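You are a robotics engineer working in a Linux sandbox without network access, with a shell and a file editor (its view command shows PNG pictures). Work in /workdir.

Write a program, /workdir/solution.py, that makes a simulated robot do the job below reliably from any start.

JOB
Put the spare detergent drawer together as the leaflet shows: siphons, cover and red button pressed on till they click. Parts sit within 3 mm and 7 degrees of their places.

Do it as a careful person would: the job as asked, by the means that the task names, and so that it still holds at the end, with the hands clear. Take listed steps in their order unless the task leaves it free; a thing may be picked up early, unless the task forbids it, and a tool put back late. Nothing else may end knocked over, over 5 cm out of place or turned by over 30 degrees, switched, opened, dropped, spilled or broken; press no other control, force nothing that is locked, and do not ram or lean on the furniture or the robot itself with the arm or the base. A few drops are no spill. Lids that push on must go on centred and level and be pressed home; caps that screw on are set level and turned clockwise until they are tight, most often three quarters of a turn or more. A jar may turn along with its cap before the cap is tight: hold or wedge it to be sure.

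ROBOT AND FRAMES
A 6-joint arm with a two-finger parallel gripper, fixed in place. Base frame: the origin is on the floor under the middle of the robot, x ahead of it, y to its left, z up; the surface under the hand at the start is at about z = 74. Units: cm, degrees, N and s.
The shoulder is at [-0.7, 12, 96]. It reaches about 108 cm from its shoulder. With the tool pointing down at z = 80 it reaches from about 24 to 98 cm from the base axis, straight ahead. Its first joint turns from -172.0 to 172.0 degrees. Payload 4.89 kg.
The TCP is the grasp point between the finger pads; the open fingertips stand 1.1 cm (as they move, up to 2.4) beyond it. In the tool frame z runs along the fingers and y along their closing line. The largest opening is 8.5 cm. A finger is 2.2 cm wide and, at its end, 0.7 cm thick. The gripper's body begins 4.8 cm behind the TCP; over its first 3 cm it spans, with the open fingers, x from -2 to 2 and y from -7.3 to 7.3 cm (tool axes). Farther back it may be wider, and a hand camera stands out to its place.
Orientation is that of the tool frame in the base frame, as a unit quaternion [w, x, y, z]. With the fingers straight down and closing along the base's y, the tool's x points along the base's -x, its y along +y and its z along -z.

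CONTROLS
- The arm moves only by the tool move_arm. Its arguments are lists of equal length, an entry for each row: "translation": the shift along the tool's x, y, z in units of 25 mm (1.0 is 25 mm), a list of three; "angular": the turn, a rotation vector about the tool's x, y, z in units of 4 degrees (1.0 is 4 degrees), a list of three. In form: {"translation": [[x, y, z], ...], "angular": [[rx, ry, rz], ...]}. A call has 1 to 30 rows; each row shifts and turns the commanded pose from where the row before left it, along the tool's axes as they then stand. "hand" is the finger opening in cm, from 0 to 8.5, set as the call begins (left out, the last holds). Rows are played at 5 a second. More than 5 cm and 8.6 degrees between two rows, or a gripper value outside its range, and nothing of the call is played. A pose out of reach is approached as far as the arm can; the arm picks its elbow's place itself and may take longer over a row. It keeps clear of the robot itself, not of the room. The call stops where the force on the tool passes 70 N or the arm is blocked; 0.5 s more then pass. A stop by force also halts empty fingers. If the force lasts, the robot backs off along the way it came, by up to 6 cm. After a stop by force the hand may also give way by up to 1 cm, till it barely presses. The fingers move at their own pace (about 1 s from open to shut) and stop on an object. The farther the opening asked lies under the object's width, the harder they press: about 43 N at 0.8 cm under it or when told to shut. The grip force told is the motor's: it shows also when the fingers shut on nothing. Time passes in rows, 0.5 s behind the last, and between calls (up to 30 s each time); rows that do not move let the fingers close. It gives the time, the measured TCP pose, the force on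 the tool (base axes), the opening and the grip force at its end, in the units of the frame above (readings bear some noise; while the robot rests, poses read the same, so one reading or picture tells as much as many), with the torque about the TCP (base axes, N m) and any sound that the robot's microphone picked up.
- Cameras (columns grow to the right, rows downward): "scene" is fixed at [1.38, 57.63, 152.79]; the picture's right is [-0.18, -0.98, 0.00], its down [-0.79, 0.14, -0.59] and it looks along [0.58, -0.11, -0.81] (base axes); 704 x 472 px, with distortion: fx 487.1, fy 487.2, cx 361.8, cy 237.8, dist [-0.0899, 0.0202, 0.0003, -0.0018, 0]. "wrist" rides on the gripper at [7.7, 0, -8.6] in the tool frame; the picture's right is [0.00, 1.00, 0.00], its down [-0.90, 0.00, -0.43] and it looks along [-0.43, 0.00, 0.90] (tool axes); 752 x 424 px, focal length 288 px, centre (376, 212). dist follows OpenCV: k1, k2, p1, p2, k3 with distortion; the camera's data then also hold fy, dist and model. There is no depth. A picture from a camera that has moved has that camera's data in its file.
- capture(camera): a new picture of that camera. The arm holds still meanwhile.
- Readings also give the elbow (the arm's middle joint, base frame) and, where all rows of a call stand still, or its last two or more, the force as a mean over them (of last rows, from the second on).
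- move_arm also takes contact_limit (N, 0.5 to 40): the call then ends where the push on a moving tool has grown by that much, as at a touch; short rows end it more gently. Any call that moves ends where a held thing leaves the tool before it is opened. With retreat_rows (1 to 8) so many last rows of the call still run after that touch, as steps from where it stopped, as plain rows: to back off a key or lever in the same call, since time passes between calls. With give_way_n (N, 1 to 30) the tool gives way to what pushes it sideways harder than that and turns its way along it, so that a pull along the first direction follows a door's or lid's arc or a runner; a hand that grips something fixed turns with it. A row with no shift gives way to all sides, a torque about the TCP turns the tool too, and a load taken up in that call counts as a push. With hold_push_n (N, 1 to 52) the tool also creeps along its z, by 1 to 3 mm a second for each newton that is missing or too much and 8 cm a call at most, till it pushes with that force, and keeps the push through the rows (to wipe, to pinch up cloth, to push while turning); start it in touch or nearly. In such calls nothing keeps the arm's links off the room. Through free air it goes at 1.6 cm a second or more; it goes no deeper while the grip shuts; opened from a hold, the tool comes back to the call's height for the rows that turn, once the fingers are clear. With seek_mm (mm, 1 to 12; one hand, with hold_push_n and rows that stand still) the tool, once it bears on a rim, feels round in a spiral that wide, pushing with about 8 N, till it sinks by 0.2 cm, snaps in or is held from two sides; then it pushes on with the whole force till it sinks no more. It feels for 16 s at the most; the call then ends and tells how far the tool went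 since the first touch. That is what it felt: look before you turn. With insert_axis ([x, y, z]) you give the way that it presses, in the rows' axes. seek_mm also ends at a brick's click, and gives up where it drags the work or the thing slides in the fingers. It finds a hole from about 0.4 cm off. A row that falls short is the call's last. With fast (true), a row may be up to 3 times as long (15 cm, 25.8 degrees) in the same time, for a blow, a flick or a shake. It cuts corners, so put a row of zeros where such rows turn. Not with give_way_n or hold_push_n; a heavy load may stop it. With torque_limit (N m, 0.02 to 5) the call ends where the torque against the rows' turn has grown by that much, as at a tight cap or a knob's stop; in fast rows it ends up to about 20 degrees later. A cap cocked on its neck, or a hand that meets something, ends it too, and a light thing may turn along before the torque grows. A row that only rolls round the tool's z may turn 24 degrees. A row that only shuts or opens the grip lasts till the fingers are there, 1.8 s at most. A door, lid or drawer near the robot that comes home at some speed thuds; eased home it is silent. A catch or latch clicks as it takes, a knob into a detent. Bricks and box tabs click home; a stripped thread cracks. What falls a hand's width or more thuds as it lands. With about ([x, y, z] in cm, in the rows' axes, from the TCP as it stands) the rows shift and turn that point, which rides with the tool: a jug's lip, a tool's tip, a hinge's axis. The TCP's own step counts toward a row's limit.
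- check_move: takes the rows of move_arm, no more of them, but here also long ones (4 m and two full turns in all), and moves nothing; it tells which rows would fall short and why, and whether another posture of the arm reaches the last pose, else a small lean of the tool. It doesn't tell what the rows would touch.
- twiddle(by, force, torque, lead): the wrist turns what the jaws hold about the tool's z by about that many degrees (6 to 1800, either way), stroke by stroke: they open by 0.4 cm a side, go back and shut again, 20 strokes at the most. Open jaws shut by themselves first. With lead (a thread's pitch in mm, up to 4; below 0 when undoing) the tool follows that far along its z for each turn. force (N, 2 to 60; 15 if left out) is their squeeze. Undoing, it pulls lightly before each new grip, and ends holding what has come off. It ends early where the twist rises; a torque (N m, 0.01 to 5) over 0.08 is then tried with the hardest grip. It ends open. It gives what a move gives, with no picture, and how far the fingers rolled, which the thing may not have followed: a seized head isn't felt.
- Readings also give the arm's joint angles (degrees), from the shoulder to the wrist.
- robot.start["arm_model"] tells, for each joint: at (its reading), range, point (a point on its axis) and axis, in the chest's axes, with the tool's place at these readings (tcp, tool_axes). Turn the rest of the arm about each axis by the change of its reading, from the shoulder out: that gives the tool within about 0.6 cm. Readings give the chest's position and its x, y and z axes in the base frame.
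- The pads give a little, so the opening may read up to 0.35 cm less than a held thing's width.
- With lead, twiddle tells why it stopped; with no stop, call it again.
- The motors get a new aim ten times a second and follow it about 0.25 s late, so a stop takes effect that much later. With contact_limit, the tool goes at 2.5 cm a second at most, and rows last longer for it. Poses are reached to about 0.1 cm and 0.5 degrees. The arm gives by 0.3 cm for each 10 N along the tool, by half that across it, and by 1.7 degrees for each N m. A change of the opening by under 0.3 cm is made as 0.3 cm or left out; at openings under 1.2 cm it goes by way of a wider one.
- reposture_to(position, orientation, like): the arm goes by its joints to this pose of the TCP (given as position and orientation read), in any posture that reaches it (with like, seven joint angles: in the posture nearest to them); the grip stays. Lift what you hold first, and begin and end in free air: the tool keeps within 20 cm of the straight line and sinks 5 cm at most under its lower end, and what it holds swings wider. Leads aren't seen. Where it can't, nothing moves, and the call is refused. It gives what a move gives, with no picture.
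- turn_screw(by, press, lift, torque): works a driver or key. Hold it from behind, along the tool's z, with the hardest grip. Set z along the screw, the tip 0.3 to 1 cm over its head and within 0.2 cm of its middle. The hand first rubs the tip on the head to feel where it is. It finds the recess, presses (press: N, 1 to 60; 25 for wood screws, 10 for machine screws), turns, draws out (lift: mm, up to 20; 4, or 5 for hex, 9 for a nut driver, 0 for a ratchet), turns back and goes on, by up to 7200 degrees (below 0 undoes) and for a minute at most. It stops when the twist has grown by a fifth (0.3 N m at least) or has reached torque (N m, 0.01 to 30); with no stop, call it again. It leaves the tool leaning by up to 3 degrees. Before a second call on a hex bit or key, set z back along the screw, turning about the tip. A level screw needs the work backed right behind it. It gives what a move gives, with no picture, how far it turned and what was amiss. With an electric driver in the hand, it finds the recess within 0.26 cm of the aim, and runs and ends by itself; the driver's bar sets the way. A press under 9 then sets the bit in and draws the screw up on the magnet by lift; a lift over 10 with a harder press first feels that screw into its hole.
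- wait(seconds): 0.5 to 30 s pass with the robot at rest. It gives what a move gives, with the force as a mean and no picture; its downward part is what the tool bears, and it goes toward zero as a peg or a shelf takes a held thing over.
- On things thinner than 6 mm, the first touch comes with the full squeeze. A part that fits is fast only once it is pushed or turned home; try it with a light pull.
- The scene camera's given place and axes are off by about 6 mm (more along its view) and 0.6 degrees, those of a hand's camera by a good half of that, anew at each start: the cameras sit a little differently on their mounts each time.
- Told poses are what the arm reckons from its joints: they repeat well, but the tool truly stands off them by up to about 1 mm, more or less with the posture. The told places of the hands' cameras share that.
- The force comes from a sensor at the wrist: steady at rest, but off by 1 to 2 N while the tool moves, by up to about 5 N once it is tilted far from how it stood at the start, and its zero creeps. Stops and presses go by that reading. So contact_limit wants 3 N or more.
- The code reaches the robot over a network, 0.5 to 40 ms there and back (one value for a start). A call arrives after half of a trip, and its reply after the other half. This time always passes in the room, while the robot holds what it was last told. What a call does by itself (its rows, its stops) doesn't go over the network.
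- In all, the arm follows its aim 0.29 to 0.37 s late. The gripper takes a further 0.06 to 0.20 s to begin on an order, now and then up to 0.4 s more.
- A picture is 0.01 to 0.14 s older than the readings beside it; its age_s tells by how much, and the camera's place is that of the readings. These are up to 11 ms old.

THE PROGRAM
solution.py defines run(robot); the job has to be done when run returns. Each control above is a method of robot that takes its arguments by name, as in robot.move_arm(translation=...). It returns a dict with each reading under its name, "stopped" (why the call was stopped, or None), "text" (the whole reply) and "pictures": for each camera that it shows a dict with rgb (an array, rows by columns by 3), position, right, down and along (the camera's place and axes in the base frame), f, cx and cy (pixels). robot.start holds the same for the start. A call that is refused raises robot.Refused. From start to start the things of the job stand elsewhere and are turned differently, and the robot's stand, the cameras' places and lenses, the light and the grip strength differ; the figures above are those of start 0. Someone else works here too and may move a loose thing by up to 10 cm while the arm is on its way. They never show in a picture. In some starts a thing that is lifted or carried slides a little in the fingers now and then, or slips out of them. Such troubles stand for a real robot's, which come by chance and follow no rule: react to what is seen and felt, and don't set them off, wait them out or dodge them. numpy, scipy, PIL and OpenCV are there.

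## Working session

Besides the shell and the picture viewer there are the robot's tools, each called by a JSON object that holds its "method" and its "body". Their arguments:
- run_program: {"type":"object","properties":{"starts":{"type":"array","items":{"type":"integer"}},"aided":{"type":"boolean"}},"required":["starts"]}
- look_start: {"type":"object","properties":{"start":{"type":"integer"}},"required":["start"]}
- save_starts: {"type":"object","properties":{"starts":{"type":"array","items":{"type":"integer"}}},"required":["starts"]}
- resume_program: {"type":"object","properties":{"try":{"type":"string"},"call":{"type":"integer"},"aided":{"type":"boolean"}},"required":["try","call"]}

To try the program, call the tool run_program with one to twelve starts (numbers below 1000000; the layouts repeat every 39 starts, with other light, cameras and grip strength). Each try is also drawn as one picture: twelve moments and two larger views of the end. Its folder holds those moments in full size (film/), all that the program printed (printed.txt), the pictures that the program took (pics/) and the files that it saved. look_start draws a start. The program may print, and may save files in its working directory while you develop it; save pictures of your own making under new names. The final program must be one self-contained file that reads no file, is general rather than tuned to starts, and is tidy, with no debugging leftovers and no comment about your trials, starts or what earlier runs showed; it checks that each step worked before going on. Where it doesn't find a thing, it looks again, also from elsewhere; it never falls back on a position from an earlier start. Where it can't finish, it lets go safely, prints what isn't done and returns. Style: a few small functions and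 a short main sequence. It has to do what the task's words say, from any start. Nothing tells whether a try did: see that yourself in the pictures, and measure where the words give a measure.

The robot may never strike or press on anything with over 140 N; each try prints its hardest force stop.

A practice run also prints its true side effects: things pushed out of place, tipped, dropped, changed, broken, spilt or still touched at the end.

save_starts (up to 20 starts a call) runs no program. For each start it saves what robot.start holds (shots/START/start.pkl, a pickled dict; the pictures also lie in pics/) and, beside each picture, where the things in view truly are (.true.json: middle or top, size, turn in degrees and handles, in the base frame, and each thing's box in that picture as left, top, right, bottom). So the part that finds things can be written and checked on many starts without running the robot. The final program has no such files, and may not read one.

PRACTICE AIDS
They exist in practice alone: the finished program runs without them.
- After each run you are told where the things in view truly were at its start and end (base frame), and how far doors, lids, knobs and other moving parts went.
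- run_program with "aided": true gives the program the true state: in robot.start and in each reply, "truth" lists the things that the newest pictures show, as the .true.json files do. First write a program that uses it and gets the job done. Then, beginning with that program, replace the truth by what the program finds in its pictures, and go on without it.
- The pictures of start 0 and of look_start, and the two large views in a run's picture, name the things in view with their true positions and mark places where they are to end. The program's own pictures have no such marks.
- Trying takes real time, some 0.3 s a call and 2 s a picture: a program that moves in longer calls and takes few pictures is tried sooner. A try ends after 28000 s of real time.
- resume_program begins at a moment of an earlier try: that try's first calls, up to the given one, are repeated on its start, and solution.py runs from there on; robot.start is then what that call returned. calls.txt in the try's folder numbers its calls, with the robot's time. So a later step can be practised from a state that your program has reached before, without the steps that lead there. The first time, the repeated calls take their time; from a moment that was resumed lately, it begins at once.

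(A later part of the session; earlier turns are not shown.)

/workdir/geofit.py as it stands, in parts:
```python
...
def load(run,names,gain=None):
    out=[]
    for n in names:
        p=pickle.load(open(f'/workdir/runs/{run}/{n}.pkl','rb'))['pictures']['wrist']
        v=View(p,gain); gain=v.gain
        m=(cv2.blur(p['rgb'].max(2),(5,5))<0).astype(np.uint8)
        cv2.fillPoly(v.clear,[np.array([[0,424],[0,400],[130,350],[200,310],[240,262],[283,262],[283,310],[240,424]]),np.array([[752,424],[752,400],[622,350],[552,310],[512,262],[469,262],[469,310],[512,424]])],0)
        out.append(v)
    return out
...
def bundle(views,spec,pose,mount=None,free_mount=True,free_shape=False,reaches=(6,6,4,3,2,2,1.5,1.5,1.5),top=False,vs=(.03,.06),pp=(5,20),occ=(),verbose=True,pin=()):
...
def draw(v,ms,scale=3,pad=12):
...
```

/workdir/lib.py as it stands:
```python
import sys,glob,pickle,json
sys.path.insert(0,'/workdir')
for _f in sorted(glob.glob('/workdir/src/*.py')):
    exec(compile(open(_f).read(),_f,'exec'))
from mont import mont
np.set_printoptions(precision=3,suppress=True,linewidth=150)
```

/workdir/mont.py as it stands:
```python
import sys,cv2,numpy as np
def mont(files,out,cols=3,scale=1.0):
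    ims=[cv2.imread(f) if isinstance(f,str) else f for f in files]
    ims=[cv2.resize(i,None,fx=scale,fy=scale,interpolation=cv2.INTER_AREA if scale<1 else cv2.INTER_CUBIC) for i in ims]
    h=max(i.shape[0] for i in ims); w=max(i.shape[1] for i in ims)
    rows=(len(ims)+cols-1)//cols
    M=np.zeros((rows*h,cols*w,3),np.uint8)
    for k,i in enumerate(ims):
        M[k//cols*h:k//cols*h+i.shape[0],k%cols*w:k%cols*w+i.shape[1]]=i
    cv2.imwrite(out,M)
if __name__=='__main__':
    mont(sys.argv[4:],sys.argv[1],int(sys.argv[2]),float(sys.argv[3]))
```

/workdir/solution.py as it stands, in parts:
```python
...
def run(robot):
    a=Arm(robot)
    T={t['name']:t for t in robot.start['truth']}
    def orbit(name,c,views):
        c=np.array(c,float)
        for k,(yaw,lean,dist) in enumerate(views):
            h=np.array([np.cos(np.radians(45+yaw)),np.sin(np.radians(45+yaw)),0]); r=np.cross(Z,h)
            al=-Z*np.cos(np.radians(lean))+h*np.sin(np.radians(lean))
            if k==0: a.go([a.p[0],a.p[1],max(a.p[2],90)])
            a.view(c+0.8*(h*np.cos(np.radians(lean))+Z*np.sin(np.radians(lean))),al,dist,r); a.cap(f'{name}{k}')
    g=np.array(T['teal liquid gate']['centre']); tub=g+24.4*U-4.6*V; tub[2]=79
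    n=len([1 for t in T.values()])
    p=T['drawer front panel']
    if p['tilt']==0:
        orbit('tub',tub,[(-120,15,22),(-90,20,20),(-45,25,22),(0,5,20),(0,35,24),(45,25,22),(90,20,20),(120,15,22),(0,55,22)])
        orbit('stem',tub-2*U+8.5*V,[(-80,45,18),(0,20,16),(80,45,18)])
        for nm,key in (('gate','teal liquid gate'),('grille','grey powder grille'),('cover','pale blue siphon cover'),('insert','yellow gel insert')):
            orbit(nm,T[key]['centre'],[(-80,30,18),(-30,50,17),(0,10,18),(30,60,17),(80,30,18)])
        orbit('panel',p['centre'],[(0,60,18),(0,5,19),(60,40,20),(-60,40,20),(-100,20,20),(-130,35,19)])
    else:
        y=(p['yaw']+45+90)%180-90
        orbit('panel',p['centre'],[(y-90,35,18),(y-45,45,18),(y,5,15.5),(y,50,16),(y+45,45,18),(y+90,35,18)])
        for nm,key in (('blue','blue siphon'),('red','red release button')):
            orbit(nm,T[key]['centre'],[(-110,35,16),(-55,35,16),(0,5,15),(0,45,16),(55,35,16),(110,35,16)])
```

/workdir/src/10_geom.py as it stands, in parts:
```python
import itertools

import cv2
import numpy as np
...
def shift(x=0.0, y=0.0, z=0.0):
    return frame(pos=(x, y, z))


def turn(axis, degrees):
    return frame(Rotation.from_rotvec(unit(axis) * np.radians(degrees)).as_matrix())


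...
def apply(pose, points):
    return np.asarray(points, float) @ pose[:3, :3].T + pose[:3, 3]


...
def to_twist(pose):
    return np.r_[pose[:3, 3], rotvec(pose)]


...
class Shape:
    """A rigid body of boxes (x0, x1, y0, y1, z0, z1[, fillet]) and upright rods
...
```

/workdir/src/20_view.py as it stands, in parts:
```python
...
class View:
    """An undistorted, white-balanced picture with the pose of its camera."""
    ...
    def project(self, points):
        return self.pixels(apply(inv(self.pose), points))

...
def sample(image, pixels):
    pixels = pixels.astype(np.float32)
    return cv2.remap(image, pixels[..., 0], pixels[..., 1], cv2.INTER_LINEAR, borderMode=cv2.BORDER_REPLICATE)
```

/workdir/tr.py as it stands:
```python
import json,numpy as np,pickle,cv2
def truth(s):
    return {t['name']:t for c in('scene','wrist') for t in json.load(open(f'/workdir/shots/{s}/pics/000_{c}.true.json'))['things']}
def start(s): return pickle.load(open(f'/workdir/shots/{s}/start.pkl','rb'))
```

View /workdir/tmp/b.png

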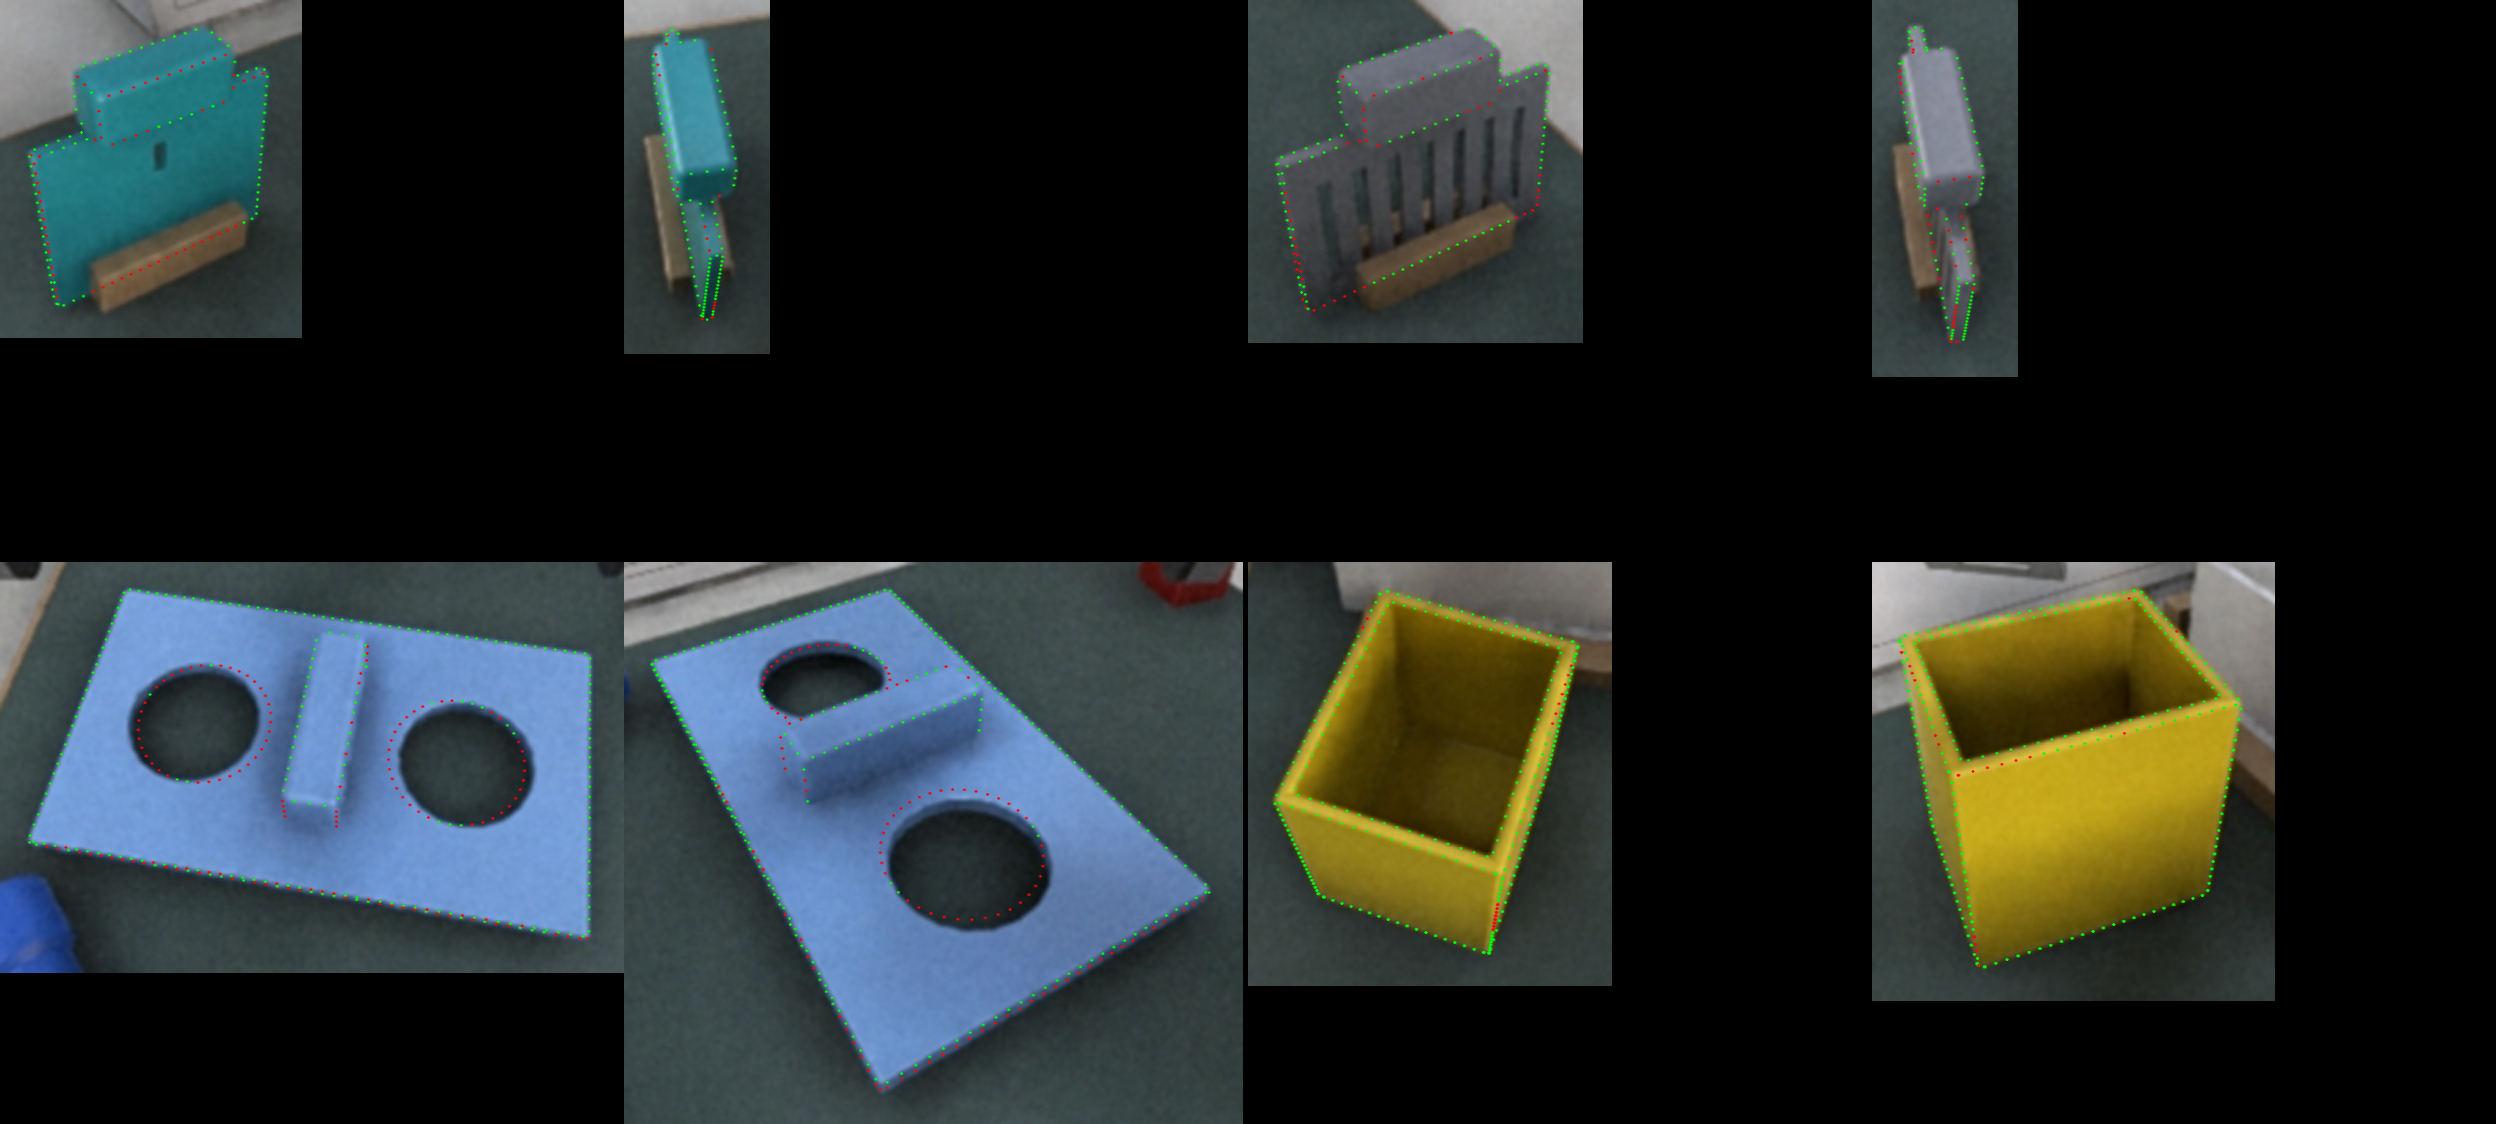

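```bash
cd /workdir; cat > t3.py <<'E'
from geofit import *
tp,mount=pickle.load(open('tmp/cal15b.pkl','rb'))
out=[]
def go(run,name,n,spec,pose,show,pin=(),m=None,pp=(.5,5),sc=2,occ=(),fs=True):
    print('==',name)
    V=load(run,[f'{name}{i}' for i in n] if not isinstance(n,list) else n)
    p,mm,sh,ms=bundle(V,spec,pose,m,free_mount=m is None,free_shape=fs,reaches=(9,8,7,6,5,5,4,4,3,3,2.5,2,2,1.5,1.5),pp=pp,pin=pin,vs=(.02,.03),occ=occ)
    print('rel',to_twist(inv(tp)@p)*[1,1,1,57.3,57.3,57.3])
    for i in show: out.append(draw(V[i],[ms[i]],sc))
    return p,mm
body=(-7.8,7.8,-1.6,0,0,6.6,.15)
hooks=[(-7.8,-7.3,0,.8,1.2,4.7),(7.3,7.8,0,.8,1.2,4.7),(-7.3,-6.7,.5,.8,1.2,4.7),(6.7,7.3,.5,.8,1.2,4.7),(-6.3,-.9,0,.4,4.6,4.95)]
p,m4=go('005_start4','panel',range(6),dict(boxes=[body]+hooks),shift(32.1,52.1,75.2)@turn(Z,-38)@turn(X,90)@shift(0,.4,-3.3),(1,2,3),[(0,7.8),(0,-7.8),(1,0),(2,0)])
pocket=[(-4,4,-1.6,-1.6,1.0,3.0,(0,-1,0)),(-7.65,7.65,-1.6,-1.6,3.9,6.2,(0,-1,0))]
p,m2=go('005_start2','panel',range(6),dict(boxes=[body]+hooks,patches=pocket),shift(28.3,47.8,75.2)@turn(Z,148)@turn(X,-90)@shift(0,.4,-3.3),(1,2,3),[(0,7.8),(0,-7.8),(1,-1.6),(2,0)])
V=load('005_start2',['panel2']); v=V[0]; v.pose=v.told@m2
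def rect(v,P,y):
    xs,zs=np.meshgrid(np.arange(-8.5,8.5,.02),np.arange(7,-.4,-.02))
    im=sample(v.rgb,v.project(apply(P,np.stack([xs,np.full(xs.shape,y),zs],-1))))
    return im
im=rect(v,p,-1.6).mean(2)
g=np.abs(np.gradient(im[:,300:330].mean(1))); 
from scipy.signal import find_peaks
print('z edges',7-.02*find_peaks(g,height=.004)[0])
for r in (250,100):
    g=np.abs(np.gradient(im[r-10:r+10].mean(0))); print('x edges',-8.5+.02*find_peaks(g,height=.004)[0])
mont(out,'tmp/a.png',3)
out=[]
for run,m,nm,P,spec in (('005_start4',m4,'blue',None,None),):
    V=load(run,[f'blue{i}' for i in (2,3,4,5)])
    for r1,r2,zs in ((.8,1.0,2.4),):
      best=None
      for yaw in range(0,360,30):
        P=shift(51.6,55.6,76.0)@turn(Z,yaw)@turn(Y,86)@shift(0,0,-1.95)
        p,_,sh,ms=bundle(V,dict(rods=[(0,0,r1,0,zs),(0,0,r2,zs,3.9)],step=.12),P,m,free_mount=False,reaches=(8,6,5,4,3,2,2,1.5),pp=(.5,15),verbose=False)
        s=sum((k['w']*(abs(k['r'])<.7)).sum() for k in ms)
        if best is None or s>best[0]: best=(s,p,sh,ms)
      s,p,sh,ms=best; print(s,p)
      K=np.concatenate([k['K'] for k in ms]); r=np.concatenate([k['r'] for k in ms]); w=np.concatenate([k['w'] for k in ms])
      for nm,sel in (('side1',np.isclose(sh.fillet[K],r1)),('side2',np.isclose(sh.fillet[K],r2)),('bot',sh.at[K,2]==0),('mid',(sh.at[K,2]==zs)&(sh.fillet[K]==0)),('top',sh.at[K,2]==3.9)): print(nm,np.average(r[sel],weights=w[sel]))
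      out+=[draw(V[i],[ms[i]],5) for i in range(4)]
mont(out,'tmp/b.png',4); out=[]
# board and racks
B=dict(boxes=[(-31,31,-14.8,12.2,-1.0,0),(-25,-15,-8.6,-8.0,0,1.2),(-25,-15,-11,-10.4,0,1.2),(-26,-23,5.1,5.6,0,1.2),(-26,-23,6.1,6.6,0,1.2),(23.4,26.6,-8.4,-7.9,0,1.2),(23.4,26.6,-7.5,-7,0,1.2),
   (-8.2,-7.1,-7.5,6.5,0,1.2),(7.1,8.2,-7.5,6.5,0,1.2),(-4.8,2.5,11.1,12,0,1.2)],step=.4)
V=load('004_start0',['tub0','tub1','tub2'])
E
python3 t3.py
```

```text
== panel
rms [0.19 0.2  0.21 0.22 0.22 0.23]
pose [ 34.053  54.648  75.68   87.034 -29.528 -28.954]
mount [-0.184 -0.118  0.023  0.21  -0.093  0.313] +- [0.041 0.029 0.03  0.063 0.132 0.169]
view errs [0.009 0.009 0.01  0.007 0.006 0.008]
x -7.8>-7.800(137) -7.3>-7.275(5) -6.7>-6.702(119) -6.3>-6.337(6) -0.9>-1.025(9) 6.7>6.708(109) 7.3>7.306(3) 7.8>7.800(161)
y -1.6>-1.431(226) 0>-0.000(696) 0.4>0.366(197) 0.5>0.495(87) 0.8>0.892(306)
z 0>-0.000(323) 1.2>1.393(37) 4.6>4.501(102) 4.7>4.812(53) 4.95>4.872(99) 6.6>6.578(458)
rel [-23.54  -11.887   0.392  90.477   5.843   6.253]
== panel
rms [0.27 0.36 0.44 0.26 0.35 0.38]
pose [  30.085   50.745   75.462  -33.466 -118.065  102.477]
mount [ 0.118  0.079 -0.321 -0.308 -0.548 -0.522] +- [0.057 0.039 0.033 0.107 0.187 0.239]
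view errs [0.03  0.022 0.019 0.015 0.02  0.006]
x -7.8>-7.800(56) -7.3>-7.300(0) -6.7>-6.700(0) -6.3>-6.300(0) -0.9>-0.900(0) 6.7>6.700(0) 7.3>7.300(0) 7.8>7.800(54)
y -1.6>-1.600(476) 0>-0.083(38) 0.4>0.400(0) 0.5>0.500(0) 0.8>0.698(15)
z 0>-0.000(160) 1.2>1.230(3) 4.6>4.600(0) 4.7>4.745(2) 4.95>4.950(0) 6.6>6.592(272)
rel [ -23.586  -17.453    0.172  -14.918  128.593 -111.335]
z edges [6.28 5.96 5.8  5.44 4.52 4.36 3.9  2.98 2.18 2.06 1.86 1.66 1.52 0.8  0.56 0.36 0.26 0.06]
x edges [-7.72 -7.66 -3.9  -3.66 -3.   -2.64  3.68  3.94  4.18  4.48  4.68  7.02  8.32]
x edges [-7.94 -7.7   8.24  8.4 ]
373.2225 [[-0.123 -0.771  0.625 50.323]
 [ 0.174  0.604  0.778 54.004]
 [-0.977  0.205  0.06  75.992]
 [ 0.     0.     0.     1.   ]]
side1 0.3578323863873554
side2 0.3737196669155286
bot -0.4661386850100452
mid -0.07602812627692684
top -0.3846474231805048
```

View /workdir/tmp/a.png

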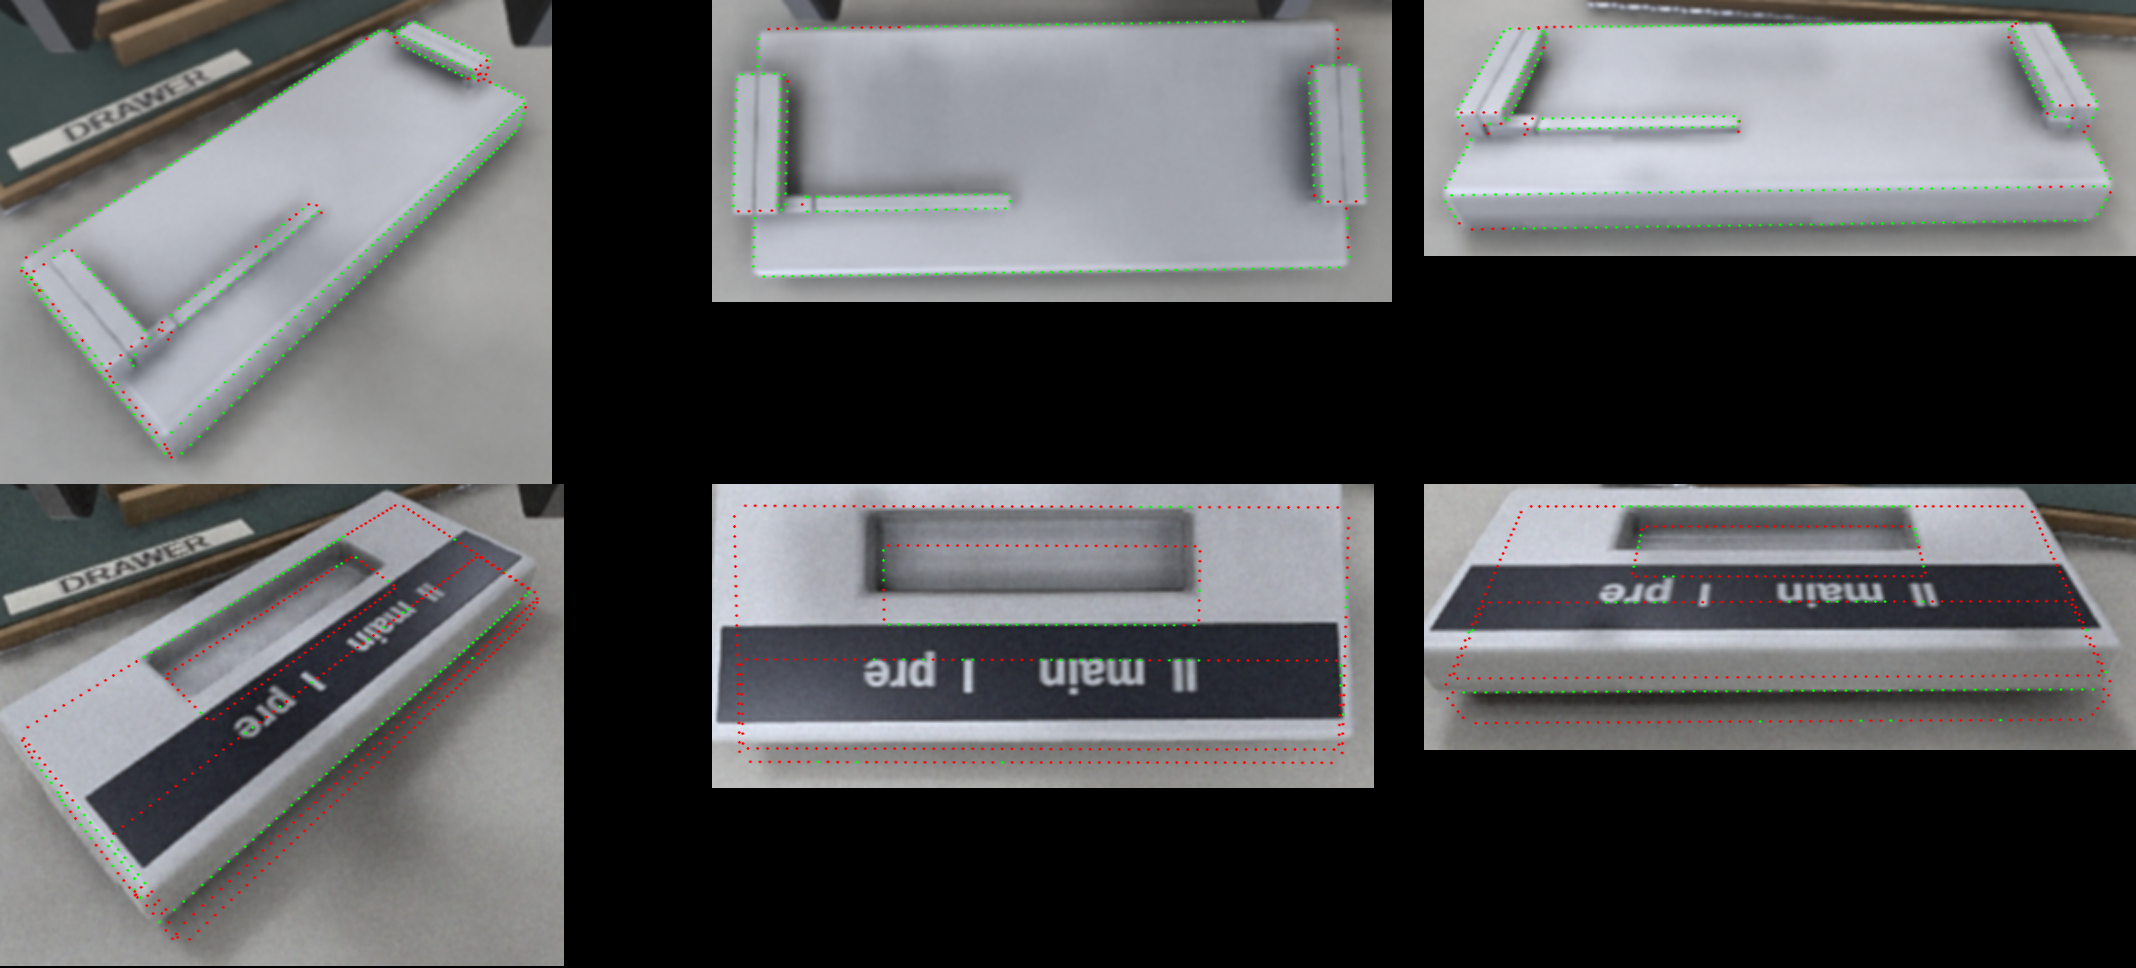

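```bash
cd /workdir; cat > t3.py <<'E'
from geofit import *
from scipy.signal import find_peaks
tp,mount=pickle.load(open('tmp/cal15b.pkl','rb'))
body=(-7.8,7.8,-1.5,0,0,6.6,.15)
hooks=[(-7.8,-7.3,0,.9,1.4,4.8),(7.3,7.8,0,.9,1.4,4.8),(-7.3,-6.7,.5,.9,1.4,4.8),(6.7,7.3,.5,.9,1.4,4.8),(-6.3,-.9,0,.4,4.55,4.85)]
pocket=[(-4,4,-1.5,-1.5,1.0,3.0,(0,-1,0)),(-7.5,7.5,-1.5,-1.5,3.9,6.2,(0,-1,0))]
V=load('005_start2',[f'panel{i}' for i in range(6)])
best=None
for dz in (-.6,-.3,0,.3):
  for dx in (-.3,0,.3):
    p,m2,sh,ms=bundle(V,dict(boxes=[body]+hooks,patches=pocket),shift(28.3,47.8,75.25)@turn(Z,148)@turn(X,-90)@shift(dx,.3,-3.3+dz),None,reaches=(8,6,5,4,3,2,2,1.5,1.5),pp=(.5,1),vs=(.02,.03),verbose=False)
    s=sum((k['w']*(abs(k['r'])<.7)).sum() for k in ms)
    if best is None or s>best[0]: best=(s,p,m2,ms)
s,p,m2,ms=best; print(s,p,to_twist(m2))
for v in V: v.pose=v.told@m2
def rect(v,P,y):
    xs,zs=np.meshgrid(np.arange(-8.5,8.5,.02),np.arange(7,-.4,-.02))
    return sample(v.rgb,v.project(apply(P,np.stack([xs,np.full(xs.shape,y),zs],-1))))
for k in (2,3,0):
  im=rect(V[k],p,-1.5).mean(2)
  g=np.abs(np.gradient(im[:,250:280].mean(1))); print('z edges',7-.02*find_peaks(g,height=.004)[0])
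  for r in (250,60):
    g=np.abs(np.gradient(im[r-10:r+10].mean(0))); print('x edges',-8.5+.02*find_peaks(g,height=.004)[0])
out=[draw(V[i],[ms[i]],1.8) for i in (0,1,3)]
# board
V=load('005_start15',['tub0','tub2','tub3','tub4','tub5','tub7','stem1','stem0','stem2','gate0','gate2','gate3','gate4','grille0','grille1','grille2','grille4','panel0','panel1','panel2','panel3','cover0','cover4','insert0','insert4'])
B=dict(boxes=[(-31,31,-14.8,12.2,-1.0,0),(-25.1,-15.1,-8.5,-7.9,0,1.2),(-25.1,-15.1,-10.8,-10.2,0,1.2),(-26,-22.9,5.1,5.6,0,1.2),(-26,-22.9,6.1,6.6,0,1.2),(23.4,26.6,-8.41,-7.91,0,1.2),(23.4,26.6,-7.45,-6.95,0,1.2),
   (-8.2,-7.1,-7,7,0,1.2),(7.1,8.2,-7,7,0,1.2),(-4.6,2.5,11.15,12,0,1.2)],step=.4)
occ=[(Shape([(-6.6,6.6,-8.5,8.5,0,4.6),(-4.6,-2.2,8.5,11,0,3)]),tp),(Shape([body]),shift(38.5,54,75.2)@turn(Z,-45)@shift(0,.3,0))]
p,_,sh,ms=bundle(V,B,tp,mount,free_mount=False,free_shape=True,reaches=(3,3,3,3,3,3,3,3,2,2,2),pp=(.001,.001),pin=[(2,0)],vs=(.03,.04),occ=occ)
out+=[draw(V[i],[ms[i]],1)[:424,:752] for i in (2,10,18)]
mont(out,'tmp/a.png',3)
E
python3 t3.py
```

```text
824.5852 [[-0.853  0.    -0.522 30.55 ]
 [ 0.522 -0.007 -0.853 50.975]
 [-0.004 -1.     0.006 74.894]
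 [ 0.     0.     0.     1.   ]] [-0.117 -0.028  0.243  0.006  0.006 -0.002]
z edges [6.9  6.7  6.52 6.22 6.08 5.54 4.78 3.88 3.74 3.1  2.54 0.98 0.04]
x edges [-7.36 -7.22 -3.54 -3.34 -3.2  -3.1  -2.7  -2.6  -1.6   3.2   3.42  3.62  3.86  4.22  4.42  4.7   4.92  6.74]
x edges [-7.26 -7.04  8.22  8.38]
z edges [6.4  5.82 5.   4.16 3.42 3.32 3.22 2.72 1.72 0.48 0.32]
x edges [-7.76 -7.56 -3.66 -3.4  -3.24 -2.96 -2.68  3.6   3.96  4.24  4.5   4.6   4.88]
x edges [-7.56 -7.32 -5.22 -5.06 -0.56  2.6   3.8   4.12  4.9 ]
z edges [ 6.84  6.36  5.48  5.34  4.9   4.12  3.98  3.18  3.    2.54  1.84  1.74  1.42  1.26  1.04  0.06 -0.14]
x edges [-8.2  -8.16 -8.06 -4.52 -4.36 -4.3  -4.2  -3.92 -3.58 -3.48 -3.4  -3.14 -2.78 -2.36  3.16  3.4   3.62  3.78  3.9   7.5   7.74  7.82  7.9   8.
  8.1   8.18  8.3   8.44]
x edges [-8.18 -8.12 -7.94 -7.9  -7.8  -4.56 -4.48 -4.3  -4.12 -3.92 -1.68 -1.6  -1.5  -1.44 -1.36  0.98  1.18  1.26  7.18  7.32  7.5   7.6   7.72  7.84
  7.96  8.16  8.3   8.46]
rms [0.22 0.23 0.27 0.24 0.26 0.22 0.2  0.24 0.35 0.33 0.32 0.3  0.25 0.38 0.53 0.33 0.42 0.32 0.47 0.37 0.35 0.3  0.15 0.3  0.33]
pose [ 59.104  46.413  75.233   0.028   0.122 -44.995]
x -31>-30.855(482) -26>-26.227(31) -25.1>-25.179(11) -22.9>-22.843(54) -15.1>-15.213(16) -8.2>-8.193(315) -7.1>-6.989(210) -4.6>-4.471(10) 2.5>2.409(10) 7.1>6.997(96) 8.2>8.209(206) 23.4>23.308(36) 26.6>26.757(21) 31>30.904(396)
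y -14.8>-14.650(1021) -10.8>-10.637(95) -10.2>-10.200(0) -8.5>-8.521(92) -8.41>-8.546(55) -7.91>-7.929(41) -7.9>-7.918(65) -7.45>-7.623(44) -7>-6.857(16) -6.95>-6.890(35) 5.1>5.020(87) 5.6>5.698(85) 6.1>6.106(57) 6.6>6.632(53) 7>6.978(21) 11.15>11.058(101) 12>12.009(113) 12.2>12.045(1424)
z -1>-0.643(219) 0>-0.000(3091) 1.2>1.003(1636)
```

View /workdir/tmp/a.png

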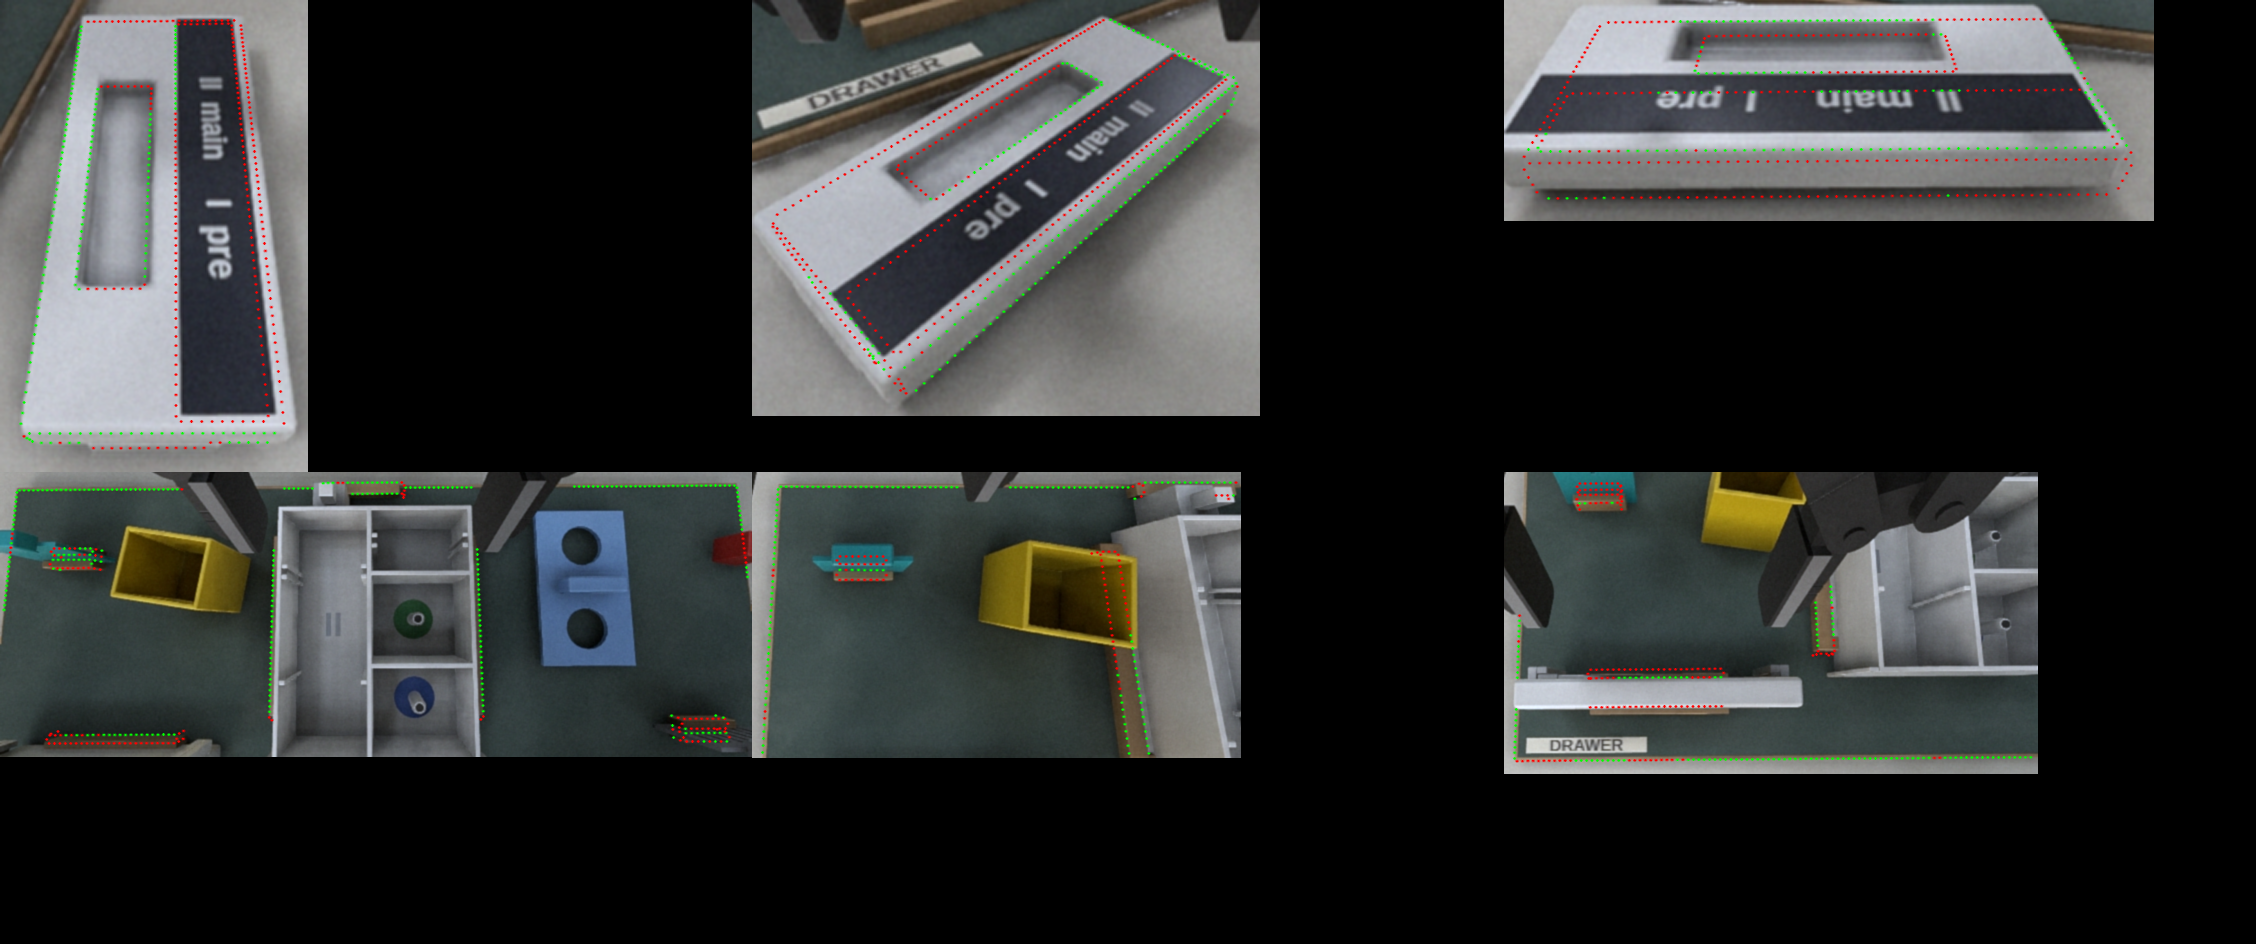

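```bash
cd /workdir; python3 - <<'E'
s=open('t3.py').read()
s=s[:s.index('# board')]
s=s.replace("for dz in (-.6,-.3,0,.3):\n  for dx in (-.3,0,.3):","import itertools\nfor dz,dx,mz,mx,my in itertools.product((0,),(0,),(.5,1.),(-.4,0,.4),(-.4,0,.4)):\n  if 1:").replace("-3.3+dz),None,","-3.3+dz),shift(mx,my,mz),")
exec(s)
E
```

```text
978.68506 [[-0.846  0.011 -0.533 30.174]
 [ 0.533  0.039 -0.845 50.759]
 [ 0.011 -0.999 -0.039 75.093]
 [ 0.     0.     0.     1.   ]] [-0.399 -0.264  0.46   0.014  0.003  0.015]
z edges [ 6.76  6.58  6.42  6.1   5.94  5.42  4.64  3.78  3.    2.9   2.7   2.46  1.68  1.44  1.34  1.24  1.14  0.94  0.06 -0.1 ]
x edges [-7.8  -7.64 -4.02 -3.82 -3.68 -3.58 -3.2  -3.1  -2.12  2.56  2.76  3.    3.2   3.54  3.74  4.02  4.22  5.96  7.66  7.94]
x edges [-7.78 -7.56  7.52  7.66  7.8   8.08]
z edges [ 6.28  5.74  3.62  3.54  3.48  2.92  2.3   2.16  2.04  1.94  1.24  1.14  1.04  0.94  0.84  0.14  0.02 -0.12]
x edges [-7.74 -4.02 -3.76 -3.26  3.2   3.54  3.72  4.04  7.78]
x edges [-7.9  -7.66 -6.52 -5.6  -5.46 -2.42  1.96  3.1   3.36  3.42  4.16  7.66  7.94]
z edges [ 6.68  6.2   5.42  5.34  4.78  3.88  3.74  3.1   2.86  1.7   1.38  1.24  1.04  0.12 -0.26]
x edges [-7.74 -7.6  -4.14 -4.04 -3.92 -3.84 -3.74 -3.58 -3.54 -3.32 -3.24 -3.14 -3.04 -2.76 -2.54 -2.46 -2.42  3.32  3.54  3.76  3.92  4.04  7.5   7.74
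  7.9   8.    8.1   8.18  8.28  8.44]
x edges [-7.88 -7.84 -7.6   7.32  7.52  7.6   7.72  7.94  8.06  8.14  8.28  8.42]
```

```bash
cd /workdir; cat > t4.py <<'E'
from lib import *
from tr import *
out=[]
for s in range(39):
    T={t['name']:t for t in json.load(open(f'shots/{s}/pics/000_wrist.true.json'))['things']}
    t=T.get('drawer front panel')
    if not t: continue
    b=t['box']
    if b[1]<8 or b[0]<5 or b[2]>747 or b[3]>420: continue
    v=View(start(s)['pictures']['wrist']); c=((b[0]+b[2])//2,(b[1]+b[3])//2)
    im=cv2.GaussianBlur(v.rgb,(0,0),1.2); L=np.log(im+.03); ch=L[...,2]-L[...,0]
    a=cv2.getRectSubPix(np.clip(v.rgb[...,::-1]*255,0,255).astype(np.uint8),(220,180),c)
    m=cv2.applyColorMap(np.clip(128+ch*700,0,255).astype(np.uint8),cv2.COLORMAP_JET); m=cv2.getRectSubPix(m,(220,180),c)
    cv2.putText(a,str(s),(3,20),0,.7,(0,0,255),2); out.append(np.vstack([a,m]))
mont(out[:14],'tmp/a.png',7); print(len(out))
E
python3 t4.py
```

```text
Traceback (most recent call last):
  File "/workdir/t4.py", line 8, in <module>
    b=t['box']
      ~^^^^^^^
KeyError: 'box'
```

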